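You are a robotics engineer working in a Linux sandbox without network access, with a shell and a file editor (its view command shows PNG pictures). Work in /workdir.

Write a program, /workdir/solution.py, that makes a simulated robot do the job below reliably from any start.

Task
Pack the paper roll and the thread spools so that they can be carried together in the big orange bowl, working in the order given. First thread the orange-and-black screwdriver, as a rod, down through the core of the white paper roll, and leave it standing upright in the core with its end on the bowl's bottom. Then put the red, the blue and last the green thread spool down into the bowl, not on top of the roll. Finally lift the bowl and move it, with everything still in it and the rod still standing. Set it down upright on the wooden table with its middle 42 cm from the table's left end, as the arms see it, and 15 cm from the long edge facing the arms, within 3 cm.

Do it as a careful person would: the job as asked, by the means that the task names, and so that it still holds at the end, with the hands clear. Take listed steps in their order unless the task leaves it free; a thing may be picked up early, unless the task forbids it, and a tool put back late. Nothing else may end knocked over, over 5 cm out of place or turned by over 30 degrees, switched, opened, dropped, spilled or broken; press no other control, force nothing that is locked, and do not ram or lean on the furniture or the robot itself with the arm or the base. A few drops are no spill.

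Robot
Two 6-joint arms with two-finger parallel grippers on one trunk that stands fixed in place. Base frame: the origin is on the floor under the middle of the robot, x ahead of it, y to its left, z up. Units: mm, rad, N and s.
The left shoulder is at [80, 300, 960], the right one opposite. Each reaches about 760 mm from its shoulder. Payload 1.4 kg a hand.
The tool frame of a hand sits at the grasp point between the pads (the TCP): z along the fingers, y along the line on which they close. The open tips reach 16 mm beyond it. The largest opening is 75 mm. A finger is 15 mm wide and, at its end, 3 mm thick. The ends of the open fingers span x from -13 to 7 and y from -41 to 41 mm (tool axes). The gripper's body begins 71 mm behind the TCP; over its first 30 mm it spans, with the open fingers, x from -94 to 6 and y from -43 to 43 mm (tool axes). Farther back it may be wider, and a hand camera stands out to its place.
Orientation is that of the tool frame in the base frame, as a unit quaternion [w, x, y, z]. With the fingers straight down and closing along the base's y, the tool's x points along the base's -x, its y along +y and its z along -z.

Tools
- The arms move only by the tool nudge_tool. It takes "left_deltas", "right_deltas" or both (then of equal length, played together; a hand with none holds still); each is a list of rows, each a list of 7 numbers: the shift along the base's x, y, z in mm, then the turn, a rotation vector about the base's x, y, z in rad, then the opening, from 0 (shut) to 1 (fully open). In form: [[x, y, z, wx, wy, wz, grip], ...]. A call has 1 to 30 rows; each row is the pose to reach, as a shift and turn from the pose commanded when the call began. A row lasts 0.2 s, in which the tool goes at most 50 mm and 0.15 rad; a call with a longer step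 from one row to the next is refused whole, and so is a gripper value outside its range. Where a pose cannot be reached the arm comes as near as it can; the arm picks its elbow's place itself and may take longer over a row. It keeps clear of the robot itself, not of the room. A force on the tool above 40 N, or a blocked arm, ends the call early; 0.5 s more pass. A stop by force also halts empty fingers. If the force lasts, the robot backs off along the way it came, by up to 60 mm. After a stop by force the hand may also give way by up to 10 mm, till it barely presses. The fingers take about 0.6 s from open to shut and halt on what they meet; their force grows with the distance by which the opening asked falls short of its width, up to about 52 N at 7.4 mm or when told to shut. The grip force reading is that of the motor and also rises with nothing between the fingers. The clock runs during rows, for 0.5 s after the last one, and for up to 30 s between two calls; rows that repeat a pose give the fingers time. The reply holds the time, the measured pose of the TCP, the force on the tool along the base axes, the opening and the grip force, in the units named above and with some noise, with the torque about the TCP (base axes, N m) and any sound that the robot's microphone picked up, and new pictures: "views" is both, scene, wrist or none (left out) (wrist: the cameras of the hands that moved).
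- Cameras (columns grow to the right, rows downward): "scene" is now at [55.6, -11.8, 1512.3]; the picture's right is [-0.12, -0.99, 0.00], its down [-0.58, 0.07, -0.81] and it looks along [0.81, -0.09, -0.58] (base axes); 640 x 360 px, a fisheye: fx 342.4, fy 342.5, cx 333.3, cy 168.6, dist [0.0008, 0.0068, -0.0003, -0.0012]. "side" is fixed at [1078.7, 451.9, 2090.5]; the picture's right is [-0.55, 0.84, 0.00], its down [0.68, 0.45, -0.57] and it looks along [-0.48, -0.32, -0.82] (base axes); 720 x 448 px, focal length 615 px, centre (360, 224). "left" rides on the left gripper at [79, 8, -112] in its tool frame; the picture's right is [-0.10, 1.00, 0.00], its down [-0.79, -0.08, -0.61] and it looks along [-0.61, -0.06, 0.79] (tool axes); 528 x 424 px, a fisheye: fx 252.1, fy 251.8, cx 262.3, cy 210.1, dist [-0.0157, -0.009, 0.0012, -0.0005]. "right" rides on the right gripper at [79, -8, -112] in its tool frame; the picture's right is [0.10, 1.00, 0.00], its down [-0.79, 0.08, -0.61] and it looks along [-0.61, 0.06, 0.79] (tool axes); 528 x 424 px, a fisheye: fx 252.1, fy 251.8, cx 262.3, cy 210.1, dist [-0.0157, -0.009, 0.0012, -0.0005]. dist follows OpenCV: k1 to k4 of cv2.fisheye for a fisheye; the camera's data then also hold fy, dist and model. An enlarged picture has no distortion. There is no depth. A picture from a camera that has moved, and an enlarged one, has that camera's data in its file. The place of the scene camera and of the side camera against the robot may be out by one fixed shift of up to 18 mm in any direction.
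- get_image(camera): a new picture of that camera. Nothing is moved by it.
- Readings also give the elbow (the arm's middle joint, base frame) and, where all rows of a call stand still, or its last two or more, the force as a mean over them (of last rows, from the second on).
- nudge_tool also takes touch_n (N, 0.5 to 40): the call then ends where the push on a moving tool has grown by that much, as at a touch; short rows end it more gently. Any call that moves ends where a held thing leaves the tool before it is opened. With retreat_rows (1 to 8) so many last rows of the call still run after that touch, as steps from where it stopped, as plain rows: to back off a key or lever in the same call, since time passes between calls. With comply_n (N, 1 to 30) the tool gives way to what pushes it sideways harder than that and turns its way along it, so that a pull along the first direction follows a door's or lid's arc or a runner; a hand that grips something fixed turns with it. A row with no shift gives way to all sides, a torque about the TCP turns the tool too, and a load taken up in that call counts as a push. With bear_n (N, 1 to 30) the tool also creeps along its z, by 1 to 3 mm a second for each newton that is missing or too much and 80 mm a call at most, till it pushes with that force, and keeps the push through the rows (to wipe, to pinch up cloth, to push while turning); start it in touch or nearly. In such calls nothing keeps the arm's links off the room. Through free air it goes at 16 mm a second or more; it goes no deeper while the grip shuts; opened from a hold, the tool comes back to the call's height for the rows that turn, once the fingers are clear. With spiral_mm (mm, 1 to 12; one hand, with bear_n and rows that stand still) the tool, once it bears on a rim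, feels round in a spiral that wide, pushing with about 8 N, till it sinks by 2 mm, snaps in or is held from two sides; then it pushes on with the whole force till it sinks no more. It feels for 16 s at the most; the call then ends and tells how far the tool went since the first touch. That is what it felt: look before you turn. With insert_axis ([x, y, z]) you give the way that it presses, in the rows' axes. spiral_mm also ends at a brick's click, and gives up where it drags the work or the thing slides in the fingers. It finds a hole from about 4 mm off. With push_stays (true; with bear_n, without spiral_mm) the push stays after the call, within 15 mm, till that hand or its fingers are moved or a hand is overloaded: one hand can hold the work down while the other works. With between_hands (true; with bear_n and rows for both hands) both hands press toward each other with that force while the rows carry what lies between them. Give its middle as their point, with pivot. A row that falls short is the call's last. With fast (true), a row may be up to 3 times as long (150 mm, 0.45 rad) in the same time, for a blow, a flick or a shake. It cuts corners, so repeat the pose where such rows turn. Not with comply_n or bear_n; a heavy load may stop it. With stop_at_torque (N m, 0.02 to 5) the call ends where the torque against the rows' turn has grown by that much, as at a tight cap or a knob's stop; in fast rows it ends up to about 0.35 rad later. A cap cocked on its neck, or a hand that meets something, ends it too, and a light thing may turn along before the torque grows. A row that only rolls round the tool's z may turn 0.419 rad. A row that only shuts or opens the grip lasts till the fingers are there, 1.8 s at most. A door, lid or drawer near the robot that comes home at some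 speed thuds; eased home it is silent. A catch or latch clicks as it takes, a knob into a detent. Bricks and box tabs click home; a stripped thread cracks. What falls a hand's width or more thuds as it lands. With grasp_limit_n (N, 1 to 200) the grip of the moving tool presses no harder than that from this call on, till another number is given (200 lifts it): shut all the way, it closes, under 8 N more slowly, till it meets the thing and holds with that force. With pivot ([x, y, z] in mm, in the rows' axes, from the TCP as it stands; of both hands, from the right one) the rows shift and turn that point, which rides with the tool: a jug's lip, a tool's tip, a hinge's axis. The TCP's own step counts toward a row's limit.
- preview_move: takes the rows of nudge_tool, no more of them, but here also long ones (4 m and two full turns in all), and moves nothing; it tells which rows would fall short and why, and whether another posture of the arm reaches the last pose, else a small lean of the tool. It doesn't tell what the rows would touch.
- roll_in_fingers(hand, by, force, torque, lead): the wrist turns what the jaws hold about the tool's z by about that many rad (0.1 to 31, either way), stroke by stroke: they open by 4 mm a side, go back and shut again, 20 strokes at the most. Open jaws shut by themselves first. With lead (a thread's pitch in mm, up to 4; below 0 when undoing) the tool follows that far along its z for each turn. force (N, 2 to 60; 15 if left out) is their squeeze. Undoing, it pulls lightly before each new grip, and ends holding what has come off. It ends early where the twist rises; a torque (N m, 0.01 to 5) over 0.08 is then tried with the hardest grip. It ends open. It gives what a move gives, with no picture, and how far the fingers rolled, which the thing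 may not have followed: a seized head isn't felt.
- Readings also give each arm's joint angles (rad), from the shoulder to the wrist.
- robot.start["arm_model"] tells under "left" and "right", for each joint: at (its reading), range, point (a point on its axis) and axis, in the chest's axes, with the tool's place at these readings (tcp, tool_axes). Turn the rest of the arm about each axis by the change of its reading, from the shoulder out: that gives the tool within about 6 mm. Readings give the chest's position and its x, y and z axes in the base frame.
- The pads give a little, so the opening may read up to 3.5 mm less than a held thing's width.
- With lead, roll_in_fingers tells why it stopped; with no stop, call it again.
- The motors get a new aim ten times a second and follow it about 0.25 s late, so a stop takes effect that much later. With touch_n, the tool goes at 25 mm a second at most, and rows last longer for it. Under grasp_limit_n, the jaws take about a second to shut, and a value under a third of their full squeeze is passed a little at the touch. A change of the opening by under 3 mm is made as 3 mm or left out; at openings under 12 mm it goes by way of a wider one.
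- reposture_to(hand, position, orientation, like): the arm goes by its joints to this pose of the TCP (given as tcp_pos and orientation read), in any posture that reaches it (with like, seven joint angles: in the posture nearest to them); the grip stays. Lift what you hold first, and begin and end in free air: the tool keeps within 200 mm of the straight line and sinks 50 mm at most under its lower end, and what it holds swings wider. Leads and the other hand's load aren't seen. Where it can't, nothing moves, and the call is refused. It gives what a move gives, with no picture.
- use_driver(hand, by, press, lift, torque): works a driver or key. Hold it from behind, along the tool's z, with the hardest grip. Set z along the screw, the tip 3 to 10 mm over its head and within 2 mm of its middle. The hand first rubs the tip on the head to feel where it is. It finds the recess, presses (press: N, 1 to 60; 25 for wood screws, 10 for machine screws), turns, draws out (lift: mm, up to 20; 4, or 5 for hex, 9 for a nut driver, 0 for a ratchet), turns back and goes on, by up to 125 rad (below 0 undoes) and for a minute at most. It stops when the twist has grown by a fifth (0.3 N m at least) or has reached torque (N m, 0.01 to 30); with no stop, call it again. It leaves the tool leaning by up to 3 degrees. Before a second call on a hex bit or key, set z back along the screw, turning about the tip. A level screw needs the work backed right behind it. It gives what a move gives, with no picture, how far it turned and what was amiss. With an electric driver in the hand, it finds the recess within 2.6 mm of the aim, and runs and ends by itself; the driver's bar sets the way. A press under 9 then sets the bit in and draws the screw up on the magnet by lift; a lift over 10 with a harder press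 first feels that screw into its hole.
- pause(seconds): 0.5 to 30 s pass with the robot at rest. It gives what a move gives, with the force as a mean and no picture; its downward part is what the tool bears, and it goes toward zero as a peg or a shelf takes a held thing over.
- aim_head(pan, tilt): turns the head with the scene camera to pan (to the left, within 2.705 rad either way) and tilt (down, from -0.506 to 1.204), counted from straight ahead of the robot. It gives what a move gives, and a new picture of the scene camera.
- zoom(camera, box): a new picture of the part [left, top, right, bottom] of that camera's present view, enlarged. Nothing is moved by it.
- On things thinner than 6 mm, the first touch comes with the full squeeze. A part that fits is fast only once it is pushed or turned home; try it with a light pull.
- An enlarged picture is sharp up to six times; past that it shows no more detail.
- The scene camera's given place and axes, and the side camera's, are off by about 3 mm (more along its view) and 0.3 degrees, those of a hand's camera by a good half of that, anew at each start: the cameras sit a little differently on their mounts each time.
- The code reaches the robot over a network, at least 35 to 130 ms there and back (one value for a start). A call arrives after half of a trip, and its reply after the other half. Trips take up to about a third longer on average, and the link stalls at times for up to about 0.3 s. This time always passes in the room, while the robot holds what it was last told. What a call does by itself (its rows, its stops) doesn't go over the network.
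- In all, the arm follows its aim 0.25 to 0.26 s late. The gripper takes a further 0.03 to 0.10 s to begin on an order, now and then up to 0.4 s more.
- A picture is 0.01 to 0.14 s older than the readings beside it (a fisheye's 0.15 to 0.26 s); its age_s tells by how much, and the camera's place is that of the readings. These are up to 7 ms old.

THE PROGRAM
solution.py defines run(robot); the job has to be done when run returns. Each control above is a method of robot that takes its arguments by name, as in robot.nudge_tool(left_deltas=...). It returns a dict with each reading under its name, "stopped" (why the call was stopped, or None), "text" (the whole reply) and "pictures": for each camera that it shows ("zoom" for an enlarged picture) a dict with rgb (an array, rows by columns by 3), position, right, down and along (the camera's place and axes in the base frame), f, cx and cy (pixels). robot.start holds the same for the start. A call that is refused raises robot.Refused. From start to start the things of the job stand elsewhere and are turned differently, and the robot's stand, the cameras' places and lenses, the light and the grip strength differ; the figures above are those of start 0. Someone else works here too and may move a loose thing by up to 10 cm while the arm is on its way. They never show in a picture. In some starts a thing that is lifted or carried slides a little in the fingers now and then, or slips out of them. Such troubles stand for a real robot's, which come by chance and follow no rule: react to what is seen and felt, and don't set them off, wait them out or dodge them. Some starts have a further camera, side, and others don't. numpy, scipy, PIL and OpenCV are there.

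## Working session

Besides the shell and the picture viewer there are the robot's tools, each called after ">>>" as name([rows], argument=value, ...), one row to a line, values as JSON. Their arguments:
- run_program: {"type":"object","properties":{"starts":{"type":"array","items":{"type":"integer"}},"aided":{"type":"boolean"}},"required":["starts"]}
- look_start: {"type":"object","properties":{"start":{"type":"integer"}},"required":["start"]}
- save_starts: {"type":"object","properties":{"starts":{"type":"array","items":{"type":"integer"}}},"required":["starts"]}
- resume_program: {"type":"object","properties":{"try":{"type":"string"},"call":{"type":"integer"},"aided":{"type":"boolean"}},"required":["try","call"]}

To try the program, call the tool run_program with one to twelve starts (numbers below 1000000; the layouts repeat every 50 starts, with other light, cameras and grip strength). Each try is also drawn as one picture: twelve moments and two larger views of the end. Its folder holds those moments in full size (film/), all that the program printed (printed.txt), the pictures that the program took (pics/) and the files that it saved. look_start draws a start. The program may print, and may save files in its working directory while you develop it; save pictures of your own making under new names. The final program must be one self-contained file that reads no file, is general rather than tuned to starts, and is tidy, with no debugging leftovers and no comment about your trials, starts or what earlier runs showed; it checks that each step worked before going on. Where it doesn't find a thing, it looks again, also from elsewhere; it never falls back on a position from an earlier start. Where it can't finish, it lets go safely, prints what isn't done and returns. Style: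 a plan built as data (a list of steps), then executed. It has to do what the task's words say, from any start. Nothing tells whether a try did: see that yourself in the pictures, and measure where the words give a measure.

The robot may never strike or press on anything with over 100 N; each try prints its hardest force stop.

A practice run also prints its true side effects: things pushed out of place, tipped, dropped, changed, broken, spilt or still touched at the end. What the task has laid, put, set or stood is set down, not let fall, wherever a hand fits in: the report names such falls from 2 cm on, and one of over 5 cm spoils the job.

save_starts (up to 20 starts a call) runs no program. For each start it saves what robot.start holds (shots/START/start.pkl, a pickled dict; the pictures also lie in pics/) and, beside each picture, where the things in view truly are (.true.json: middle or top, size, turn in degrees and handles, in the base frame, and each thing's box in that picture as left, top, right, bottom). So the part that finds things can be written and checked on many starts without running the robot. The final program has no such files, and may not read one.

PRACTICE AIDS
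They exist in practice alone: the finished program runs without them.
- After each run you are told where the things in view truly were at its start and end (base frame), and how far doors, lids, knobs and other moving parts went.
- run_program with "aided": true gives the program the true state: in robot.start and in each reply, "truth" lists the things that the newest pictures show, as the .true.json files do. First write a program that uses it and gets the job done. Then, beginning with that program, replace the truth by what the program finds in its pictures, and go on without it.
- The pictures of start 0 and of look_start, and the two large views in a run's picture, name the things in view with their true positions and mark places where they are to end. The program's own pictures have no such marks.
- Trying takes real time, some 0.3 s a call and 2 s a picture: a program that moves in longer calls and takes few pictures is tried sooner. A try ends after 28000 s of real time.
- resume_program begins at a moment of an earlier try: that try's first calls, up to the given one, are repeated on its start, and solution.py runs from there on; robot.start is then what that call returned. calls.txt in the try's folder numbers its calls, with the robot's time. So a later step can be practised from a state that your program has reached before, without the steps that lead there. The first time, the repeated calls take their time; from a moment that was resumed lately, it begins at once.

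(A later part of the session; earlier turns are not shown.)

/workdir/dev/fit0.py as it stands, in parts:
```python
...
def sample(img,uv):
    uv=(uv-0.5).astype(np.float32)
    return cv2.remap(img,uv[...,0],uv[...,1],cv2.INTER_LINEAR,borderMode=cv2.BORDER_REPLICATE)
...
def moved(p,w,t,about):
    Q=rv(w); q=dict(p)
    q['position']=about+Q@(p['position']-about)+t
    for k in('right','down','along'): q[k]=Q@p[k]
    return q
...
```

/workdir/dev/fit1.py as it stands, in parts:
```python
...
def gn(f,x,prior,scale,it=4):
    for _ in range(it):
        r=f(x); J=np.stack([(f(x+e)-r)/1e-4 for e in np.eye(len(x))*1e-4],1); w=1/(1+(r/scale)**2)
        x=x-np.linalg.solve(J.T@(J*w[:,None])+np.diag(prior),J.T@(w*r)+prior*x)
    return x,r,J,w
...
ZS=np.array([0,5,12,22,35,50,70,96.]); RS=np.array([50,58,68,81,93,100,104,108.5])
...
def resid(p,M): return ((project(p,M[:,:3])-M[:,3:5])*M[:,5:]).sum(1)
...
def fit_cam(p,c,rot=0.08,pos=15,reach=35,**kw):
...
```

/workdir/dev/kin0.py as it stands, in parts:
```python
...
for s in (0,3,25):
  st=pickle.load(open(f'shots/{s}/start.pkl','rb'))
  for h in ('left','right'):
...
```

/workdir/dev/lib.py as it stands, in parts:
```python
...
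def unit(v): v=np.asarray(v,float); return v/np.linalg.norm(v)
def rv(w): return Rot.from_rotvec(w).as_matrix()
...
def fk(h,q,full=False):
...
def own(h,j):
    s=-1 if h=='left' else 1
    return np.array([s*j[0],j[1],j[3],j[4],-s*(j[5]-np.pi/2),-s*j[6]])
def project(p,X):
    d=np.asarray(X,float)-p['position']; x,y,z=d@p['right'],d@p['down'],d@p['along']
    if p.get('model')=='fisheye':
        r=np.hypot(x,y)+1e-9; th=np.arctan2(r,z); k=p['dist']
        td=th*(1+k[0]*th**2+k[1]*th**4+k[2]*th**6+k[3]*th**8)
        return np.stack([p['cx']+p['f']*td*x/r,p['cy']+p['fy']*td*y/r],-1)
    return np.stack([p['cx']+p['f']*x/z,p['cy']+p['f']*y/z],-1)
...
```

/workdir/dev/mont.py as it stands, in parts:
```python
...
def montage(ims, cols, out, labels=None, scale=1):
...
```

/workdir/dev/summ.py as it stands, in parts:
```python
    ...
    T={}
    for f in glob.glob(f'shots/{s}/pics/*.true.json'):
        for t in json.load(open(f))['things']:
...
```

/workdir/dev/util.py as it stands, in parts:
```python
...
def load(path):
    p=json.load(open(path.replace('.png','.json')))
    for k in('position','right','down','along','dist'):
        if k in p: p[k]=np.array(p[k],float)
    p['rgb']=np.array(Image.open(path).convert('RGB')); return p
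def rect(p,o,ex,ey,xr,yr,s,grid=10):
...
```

```bash
cd /workdir; cat > dev/t.py <<'E'
from fit1 import *
W=pickle.load(open('dev/fit1.pkl','rb'))
rs=RS.copy()
for it in range(5):
    W2=[]
    for s,h,rd,p,c,*_ in W:
        x,M,r=fit_cam(p,c,RS=rs); W2.append((s,h,rd,p,c,x,M,r))
    R=np.concatenate([np.c_[M[:,2]-900,r*np.linalg.norm(M[:,:3]-p['position'],axis=1)/252] for s,h,rd,p,c,x,M,r in W2 if np.median(abs(r))<.7])
    R=R[(R[:,0]<97)&(abs(R[:,1])<5)]
    B=np.stack([np.interp(R[:,0],ZS,e) for e in np.eye(len(ZS))],1)
    d=np.linalg.solve(B.T@B+20*np.eye(len(ZS)),B.T@R[:,1]); rs-=1.3*d; print(rs,np.mean([np.median(abs(w[-1])) for w in W2]))
for w in W2: w[3].pop('feat')
pickle.dump(W2,open('dev/fit1.pkl','wb'))
E
time python3 dev/t.py
cat > dev/cal.py <<'E'
from fit1 import *
W=pickle.load(open('dev/fit1.pkl','rb'))
def campose(p,h,q,dq,mount=np.zeros(6)):
    p0,R0=fk(h,q); p1,R1=fk(h,q+dq); o=dict(p); Q=R1@rv(mount[:3])@R0.T
    o['position']=p1+R1@(R0.T@(p['position']-p0)+mount[3:])
    for k in('right','down','along'): o[k]=Q@p[k]
    return o
if __name__=='__main__':
  for key in sorted({w[:2] for w in W}):
    V=[w for w in W if w[:2]==key]; h=key[1]
    qs=[own(h,w[2][h+'_joint angles']) for w in V]
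    f=lambda x:np.concatenate([resid(campose(w[3],h,q,x[:6],x[6:]),w[6][::2]) for w,q in zip(V,qs)])
    x,r,J,w=gn(f,np.zeros(12),np.r_[[1/.05**2]*6,[1/.003**2]*3,[1/1.5**2]*3]*30,2,8)
    per=[]
    for w,q in zip(V,qs):
        y,r2,_,_=gn(lambda y:resid(campose(w[3],h,q,x[:6]+y,x[6:]),w[6]),np.zeros(6),np.r_[[1/.01**2]*6]*10,1,5); per.append(y)
    print(key,np.degrees(x[:6]).round(1),np.degrees(x[6:9]).round(1),x[9:].round(1),'res',np.median(abs(r)).round(2),np.percentile(abs(r),95).round(1),'per view sd',np.degrees(np.std(per,0)).round(1))
E
python3 dev/cal.py
```

```text
[ 50.67  61.13  71.33  82.23  93.74  98.52 102.6  108.28] 0.31546739806432494
[ 50.67  63.61  72.23  82.89  93.63  98.09 102.24 107.97] 0.28436520004189647
[ 50.76  64.21  71.91  83.35  93.42  98.09 102.03 107.68] 0.27404606271466525
[ 51.13  64.66  71.49  83.47  93.37  98.1  101.87 107.35] 0.2740192550836776
[ 51.45  64.93  71.12  83.52  93.37  98.1  101.72 107.  ] 0.27281993547662364
(0, 'left') [ 0.6 -0.2  0.7  0.  -1.7 -3.8] [ 0.  -0.1  0. ] [-0.8 -0.6 -1.8] res 0.68 2.6 per view sd [0.2 0.1 0.  0.1 0.1 0.1]
(0, 'right') [-0.7 -0.2  0.7  0.1  1.5 -0.5] [ 0.1 -0.   0. ] [ 0.9 -0.9 -2.9] res 0.69 2.5 per view sd [0.2 0.2 0.1 0.2 0.1 0.1]
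(2, 'left') [ 1.6  1.1 -0.3  2.9 -0.8  1.6] [0.1 0.1 0.1] [ 0.4 -2.   2.4] res 0.83 3.0 per view sd [0.2 0.2 0.1 0.2 0.1 0.1]
(2, 'right') [-0.2 -0.6  0.2 -1.3  2.9 -4.6] [ 0.  -0.2  0. ] [-1.1  0.1 -4.6] res 1.35 4.8 per view sd [0.4 0.3 0.1 0.1 0.1 0.2]
(3, 'left') [-1.4 -0.5  0.4 -1.8  2.3  1.7] [ 0.1 -0.   0. ] [ 1.  -0.8 -4.6] res 0.93 3.6 per view sd [0.3 0.1 0.1 0.1 0.1 0.2]
(3, 'right') [-0.7 -0.2  0.6  0.6  1.4  1.7] [-0.   0.1 -0. ] [ 1.7  0.9 -0.3] res 0.66 2.0 per view sd [0.2 0.1 0.1 0.1 0.1 0.1]
(5, 'left') [-1.  -0.1  0.2 -0.5  1.6  1.1] [ 0.  -0.1  0. ] [-0.5 -0.2 -3.1] res 0.69 2.8 per view sd [0.3 0.1 0.1 0.1 0.1 0.1]
(5, 'right') [-0.  -0.5  0.6  0.2  0.1  0.4] [ 0. -0. -0.] [ 0.9  0.2 -2.9] res 0.68 3.1 per view sd [0.3 0.2 0.1 0.2 0.1 0.1]
(8, 'left') [-0.4 -0.9  0.7 -2.3 -1.   2.8] [ 0.  -0.3 -0. ] [-1.7 -0.4 -4.8] res 1.15 3.9 per view sd [0.4 0.2 0.1 0.1 0.1 0.2]
(8, 'right') [ 0.9  0.2  0.3  0.2 -2.   1.5] [ 0.1 -0.1  0. ] [-1.4 -0.4 -0. ] res 0.72 2.7 per view sd [0.2 0.1 0.  0.2 0.1 0.1]
(14, 'left') [ 0.3  0.1  0.5 -0.3 -0.6 -0.2] [ 0.1 -0.1  0. ] [-0.6 -1.7 -2.8] res 0.64 2.2 per view sd [0.2 0.2 0.  0.2 0.1 0.1]
(14, 'right') [-1.   0.   0.4 -0.2  2.8 -0.2] [-0.1 -0.1 -0. ] [-0.6  1.6 -1.5] res 0.59 2.1 per view sd [0.2 0.2 0.  0.1 0.1 0.1]
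(16, 'left') [ 0.2  0.2  0.1  0.1 -1.1  0.9] [ 0.  -0.1 -0. ] [ 0.4  0.2 -4.1] res 0.74 2.4 per view sd [0.1 0.1 0.1 0.1 0.1 0.2]
(16, 'right') [ 0.5 -0.2  0.6 -0.2 -0.7  1.1] [-0.   0.1 -0. ] [ 1.5  0.3 -2.6] res 0.61 2.9 per view sd [0.2 0.2 0.1 0.1 0.1 0.1]
(24, 'left') [-0.4  0.2 -0.3 -0.1  0.3  1. ] [ 0.1 -0.3  0. ] [-2.7 -1.9 -0.7] res 0.76 2.8 per view sd [0.1 0.1 0.1 0.1 0.1 0.1]
(24, 'right') [-1.  -0.3  0.5 -0.2  2.7  1. ] [-0.1  0.  -0. ] [ 1.4  0.8 -1.7] res 0.63 2.6 per view sd [0.1 0.1 0.1 0.1 0.1 0.1]
(27, 'left') [-0.3  0.9 -1.4  2.6  1.9 -1. ] [-0.2  0.  -0. ] [-0.3  0.8  0.5] res 1.93 10.8 per view sd [0.2 0.2 0.3 0.4 0.3 0.3]
(31, 'left') [0.6 1.3 0.1 2.8 1.1 0.8] [0.1 0.  0. ] [-1.2 -1.2  1.2] res 1.21 4.8 per view sd [0.2 0.3 0.1 0.2 0.1 0.2]
(31, 'right') [-0.4 -1.   1.7 -1.8  1.1 -2.2] [-0.   0.1  0. ] [ 1.6  0.2 -1.8] res 0.96 3.8 per view sd [0.3 0.2 0.1 0.3 0.1 0.2]
(33, 'left') [-1.6 -0.9  0.8 -2.7  2.1 -1. ] [ 0.  -0.1  0. ] [ 0.  -0.5 -4.9] res 1.24 4.2 per view sd [0.4 0.2 0.1 0.1 0.1 0.2]
(33, 'right') [ 0.9 -0.1  0.  -0.8 -1.7  1.9] [-0.1 -0.1 -0.1] [-0.9  1.8 -1.1] res 0.63 2.8 per view sd [0.1 0.2 0.1 0.2 0.1 0.1]
real	0m26.480s
user	0m23.879s
sys	0m0.975s
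```

```bash
cd /workdir; cat > dev/t.py <<'E'
from fit1 import *
rs=np.array([51.5,64.5,71.5,83.5,93.4,98.1,101.8,107.2])
ims=[];sp=[]
for s in (0,5,8,14,16,24):
    T,log=pickle.load(open(f'runs/005_start{s}/log.pkl','rb')); Z={t:list(r['pictures'].values())[0] for t,_,r in log}
    c=T['plastic bowl']['centre']; x,M,r=fit_cam(Z['plastic bowl'],c,rot=1e-5,pos=100,reach=60,RS=rs); print(s,x[3:],np.median(abs(r)))
    t=T['cross screwdriver']; p=moved(Z['cross screwdriver'],x[:3],x[3:],np.zeros(3)); a=np.radians(t['yaw']); ex=np.array([np.cos(a),np.sin(a),0]); o=np.array(t['centre'])
    ey=unit(np.cross(ex,o-p['position']))
    ims.append(rect(p,o,ex,ey,(-115,115),(-30,30),4))
    for n in ('red','blue','green'):
        p=moved(Z[n+' thread spool'],x[:3],x[3:],np.zeros(3)); o=np.array(T[n+' thread spool']['centre']); ex=unit(np.cross(o-p['position'],[0,0,1]))
        sp.append(rect(p,o,ex,[0,0,-1],(-25,25),(-55,55),2,grid=0))
montage(ims,2,'dev/m1.png'); montage(sp,18,'dev/m2.png')
a,b=Image.open('dev/m1.png'),Image.open('dev/m2.png'); M=Image.new('RGB',(a.width,a.height+b.height)); M.paste(a,(0,0)); M.paste(b,(0,a.height)); M.save('dev/m.png')
E
python3 dev/t.py
```

```text
0 [-1.39 -4.97 -3.14] 0.8380015411271129
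5 [ 0.21 -9.29 -1.17] 0.6827479171107813
8 [-4.69 -6.19 -4.85] 0.6962039184449784
14 [-10.99   0.18  -1.28] 0.7696507068192642
16 [-1.19 -3.03 -0.93] 0.9053448913676352
24 [ 4.18  0.55 -4.98] 0.8561981401300819
```

View /workdir/dev/m.png

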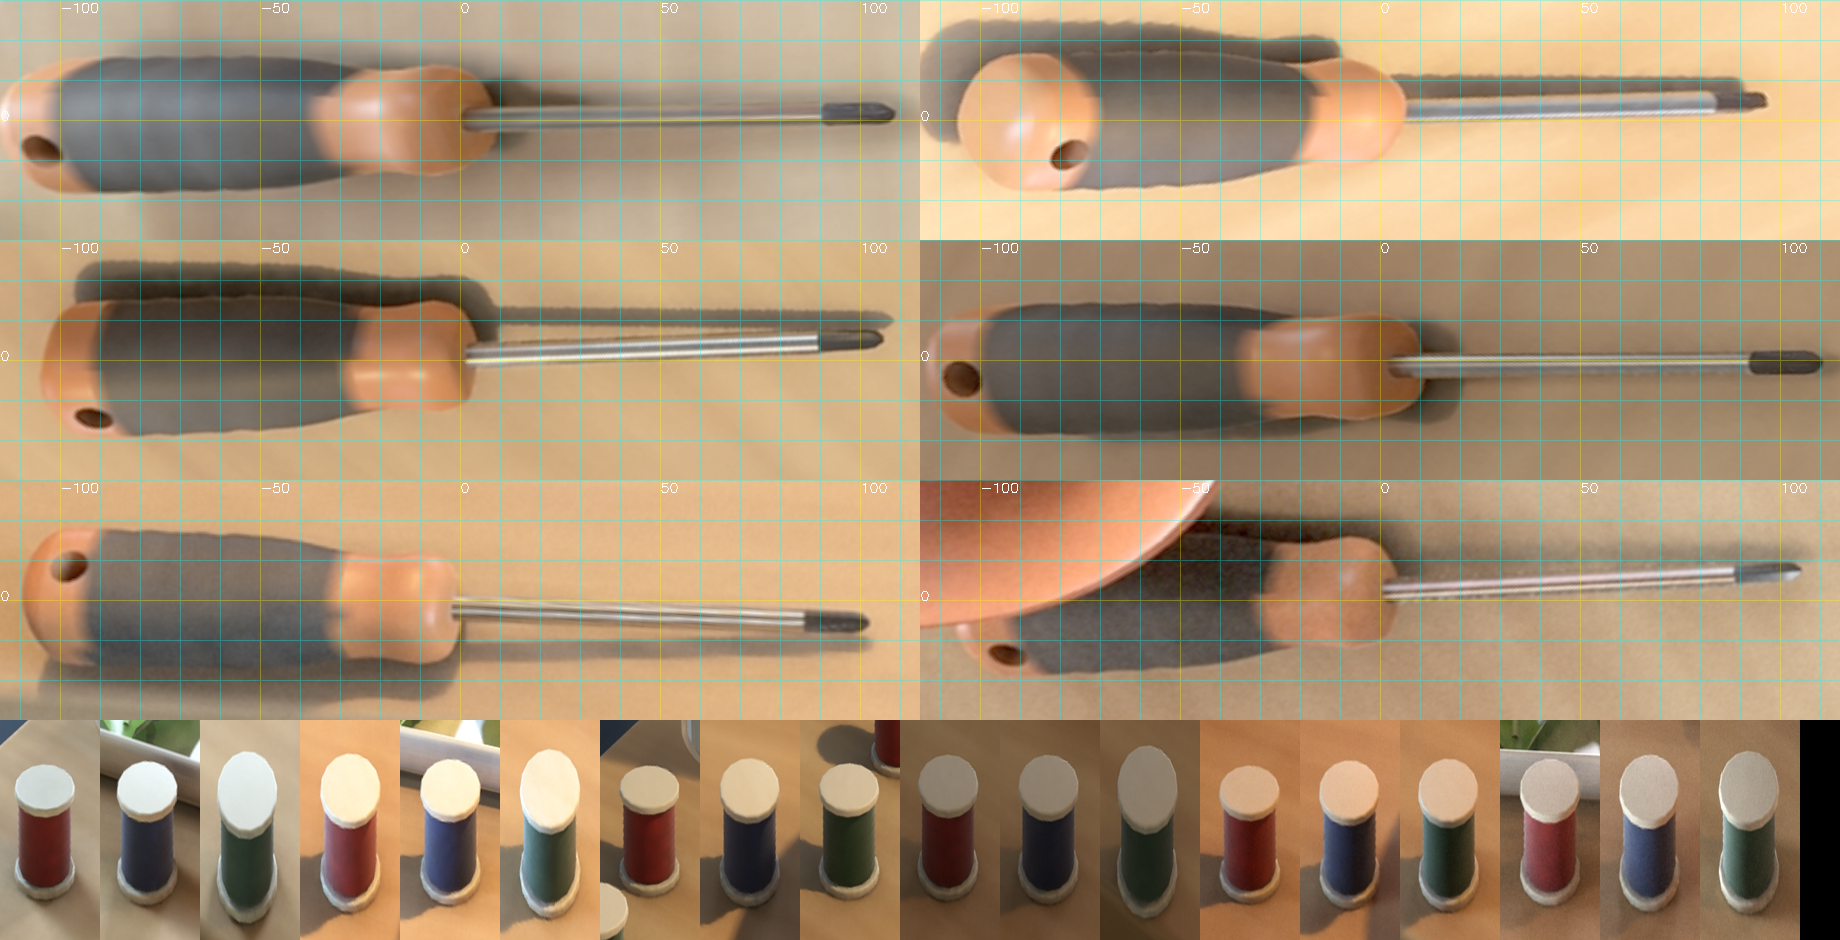

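```bash
cd /workdir; cat > dev/t.py <<'E'
from fit1 import *
rs=np.array([51.5,64.5,71.5,83.5,93.4,98.1,101.8,107.2])
def truth(s):
    T={}
    for f in glob.glob(f'shots/{s}/pics/*.true.json'):
        for t in json.load(open(f))['things']: T[t['name']]=t
    return T
rows={}
SH=[]
for s in range(40):
    st=pickle.load(open(f'shots/{s}/start.pkl','rb')); T=truth(s); p=st['pictures']['scene']; c=np.array(T['plastic bowl']['centre'])
    if project(p,c+[110,0,50])[1]<3: continue
    x,M,r=fit_cam(p,c,rot=1e-5,pos=100,reach=20,RS=rs); p=moved(p,x[:3],x[3:],np.zeros(3)); SH.append(x[3:])
    im=p['rgb'].astype(np.float32)
    def col(X):
        uv=project(p,np.atleast_2d(X))
        if (uv<0).any() or (uv>[640,360]).any(): return None
        return np.median(np.stack([sample(im[...,k],uv[None])[0] for k in range(3)],1),0)+8
    W=col(c*[1,1,0]+[0,0,1005]+36*RAD); Tb=col(np.array([[c[0]+dx,c[1]+dy,900] for dx in(-100,-50,0,50) for dy in (-170,-140,150,180,220)]))
    if Tb is None: continue
    o={'white':W,'table':Tb,'bowl':col(c*[1,1,0]+[0,0,985]+104*RAD[[0,5,10,-5,-10]])}
    for n in('red','blue','green'):
        X=np.array(T[n+' thread spool']['centre']); v=unit((p['position']-X)*[1,1,0])
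        if X[1]<230: o[n]=col(X+12*v+[0,0,-3]); o['cap']=col(X+[0,0,22])
    t=T['cross screwdriver']; a=np.radians(t['yaw']); e=np.array([np.cos(a),np.sin(a),0])
    if t['centre'][1]>-320: o['grip']=col(t['centre']-60*e); o['knob']=col(t['centre']-15*e)
    for k,v in o.items():
        if v is None: continue
        f=lambda v:[np.log(v[0]/v[1]),np.log(v[2]/v[1]),np.log(v[1])]
        rows.setdefault(k,[]).append(np.r_[f(v)[:2],np.subtract(f(v),f(W)),np.subtract(f(v),f(Tb))])
print('shift mean/sd',np.mean(SH,0),np.std(SH,0))
print('raw rg bg | vs white rg bg lum | vs table rg bg lum')
for k,v in rows.items():
    print(k,len(v)); print(np.percentile(v,[0,10,50,90,100],axis=0))
E
python3 dev/t.py
```

```text
shift mean/sd [-5.52 -0.84 -3.21] [7.42 5.48 2.99]
raw rg bg | vs white rg bg lum | vs table rg bg lum
white 35
[[-0.04 -0.15  0.    0.    0.   -0.31  0.19  0.18]
 [-0.   -0.12  0.    0.    0.   -0.29  0.24  0.37]
 [ 0.04 -0.05  0.    0.    0.   -0.22  0.27  0.42]
 [ 0.09  0.    0.    0.    0.   -0.19  0.32  0.5 ]
 [ 0.14  0.04  0.    0.    0.   -0.15  0.35  0.55]]
table 35
[[ 0.11 -0.44  0.15 -0.35 -0.55  0.    0.    0.  ]
 [ 0.21 -0.41  0.19 -0.32 -0.5   0.    0.    0.  ]
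 [ 0.27 -0.33  0.22 -0.27 -0.42  0.    0.    0.  ]
 [ 0.33 -0.25  0.29 -0.24 -0.37  0.    0.    0.  ]
 [ 0.37 -0.19  0.31 -0.19 -0.18  0.    0.    0.  ]]
bowl 35
[[ 0.6  -0.61  0.6  -0.55 -1.16  0.39 -0.28 -0.79]
 [ 0.65 -0.59  0.63 -0.48 -1.09  0.4  -0.21 -0.68]
 [ 0.75 -0.46  0.69 -0.42 -1.05  0.47 -0.15 -0.61]
 [ 0.79 -0.41  0.78 -0.37 -0.95  0.53 -0.1  -0.52]
 [ 0.86 -0.26  0.84 -0.26 -0.7   0.59 -0.07 -0.33]]
blue 28
[[-0.11  0.03 -0.12  0.04 -2.19 -0.35  0.3  -1.79]
 [-0.04  0.06 -0.08  0.12 -1.95 -0.29  0.39 -1.54]
 [ 0.07  0.15  0.04  0.22 -1.76 -0.21  0.5  -1.35]
 [ 0.16  0.25  0.09  0.29 -1.59 -0.13  0.58 -1.16]
 [ 0.28  0.35  0.29  0.35 -1.39  0.09  0.61 -1.06]]
cap 35
[[-0.02 -0.26  0.   -0.17 -0.18 -0.27  0.12  0.17]
 [ 0.02 -0.22  0.01 -0.11 -0.14 -0.22  0.16  0.25]
 [ 0.08 -0.13  0.03 -0.06 -0.09 -0.18  0.2   0.34]
 [ 0.15 -0.04  0.09 -0.04 -0.05 -0.16  0.23  0.39]
 [ 0.17  0.01  0.11 -0.01  0.   -0.13  0.32  0.41]]
green 22
[[-0.21 -0.48 -0.24 -0.43 -1.75 -0.45 -0.09 -1.35]
 [-0.16 -0.45 -0.22 -0.37 -1.72 -0.43 -0.06 -1.3 ]
 [-0.07 -0.32 -0.12 -0.27 -1.52 -0.34 -0.01 -1.09]
 [ 0.05 -0.22 -0.   -0.16 -1.34 -0.25  0.08 -0.92]
 [ 0.09 -0.14  0.07 -0.13 -1.3  -0.11  0.11 -0.8 ]]
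grip 19
[[-0.1  -0.18 -0.16 -0.18 -1.71 -0.46  0.14 -1.23]
 [ 0.01 -0.18  0.01 -0.1  -1.56 -0.2   0.18 -1.15]
 [ 0.12 -0.09  0.08 -0.03 -1.22 -0.16  0.24 -0.78]
 [ 0.2   0.01  0.14  0.03 -0.88 -0.09  0.29 -0.5 ]
 [ 0.23  0.08  0.23  0.2  -0.84  0.06  0.52 -0.38]]
knob 19
[[ 0.31 -0.51  0.29 -0.39 -0.9  -0.01 -0.12 -0.42]
 [ 0.35 -0.47  0.35 -0.38 -0.78  0.13 -0.12 -0.35]
 [ 0.52 -0.38  0.44 -0.33 -0.59  0.23 -0.07 -0.15]
 [ 0.57 -0.3   0.5  -0.29 -0.38  0.3   0.05 -0.  ]
 [ 0.57 -0.14  0.56 -0.04 -0.3   0.31  0.23  0.18]]
red 11
[[ 0.8  -0.33  0.75 -0.34 -2.06  0.52 -0.1  -1.66]
 [ 0.82 -0.32  0.75 -0.23 -2.05  0.53  0.01 -1.63]
 [ 0.9  -0.21  0.83 -0.14 -1.95  0.64  0.12 -1.54]
 [ 1.   -0.11  0.93 -0.06 -1.59  0.73  0.24 -1.41]
 [ 1.01  0.02  1.01  0.04 -1.49  0.8   0.27 -0.94]]
```

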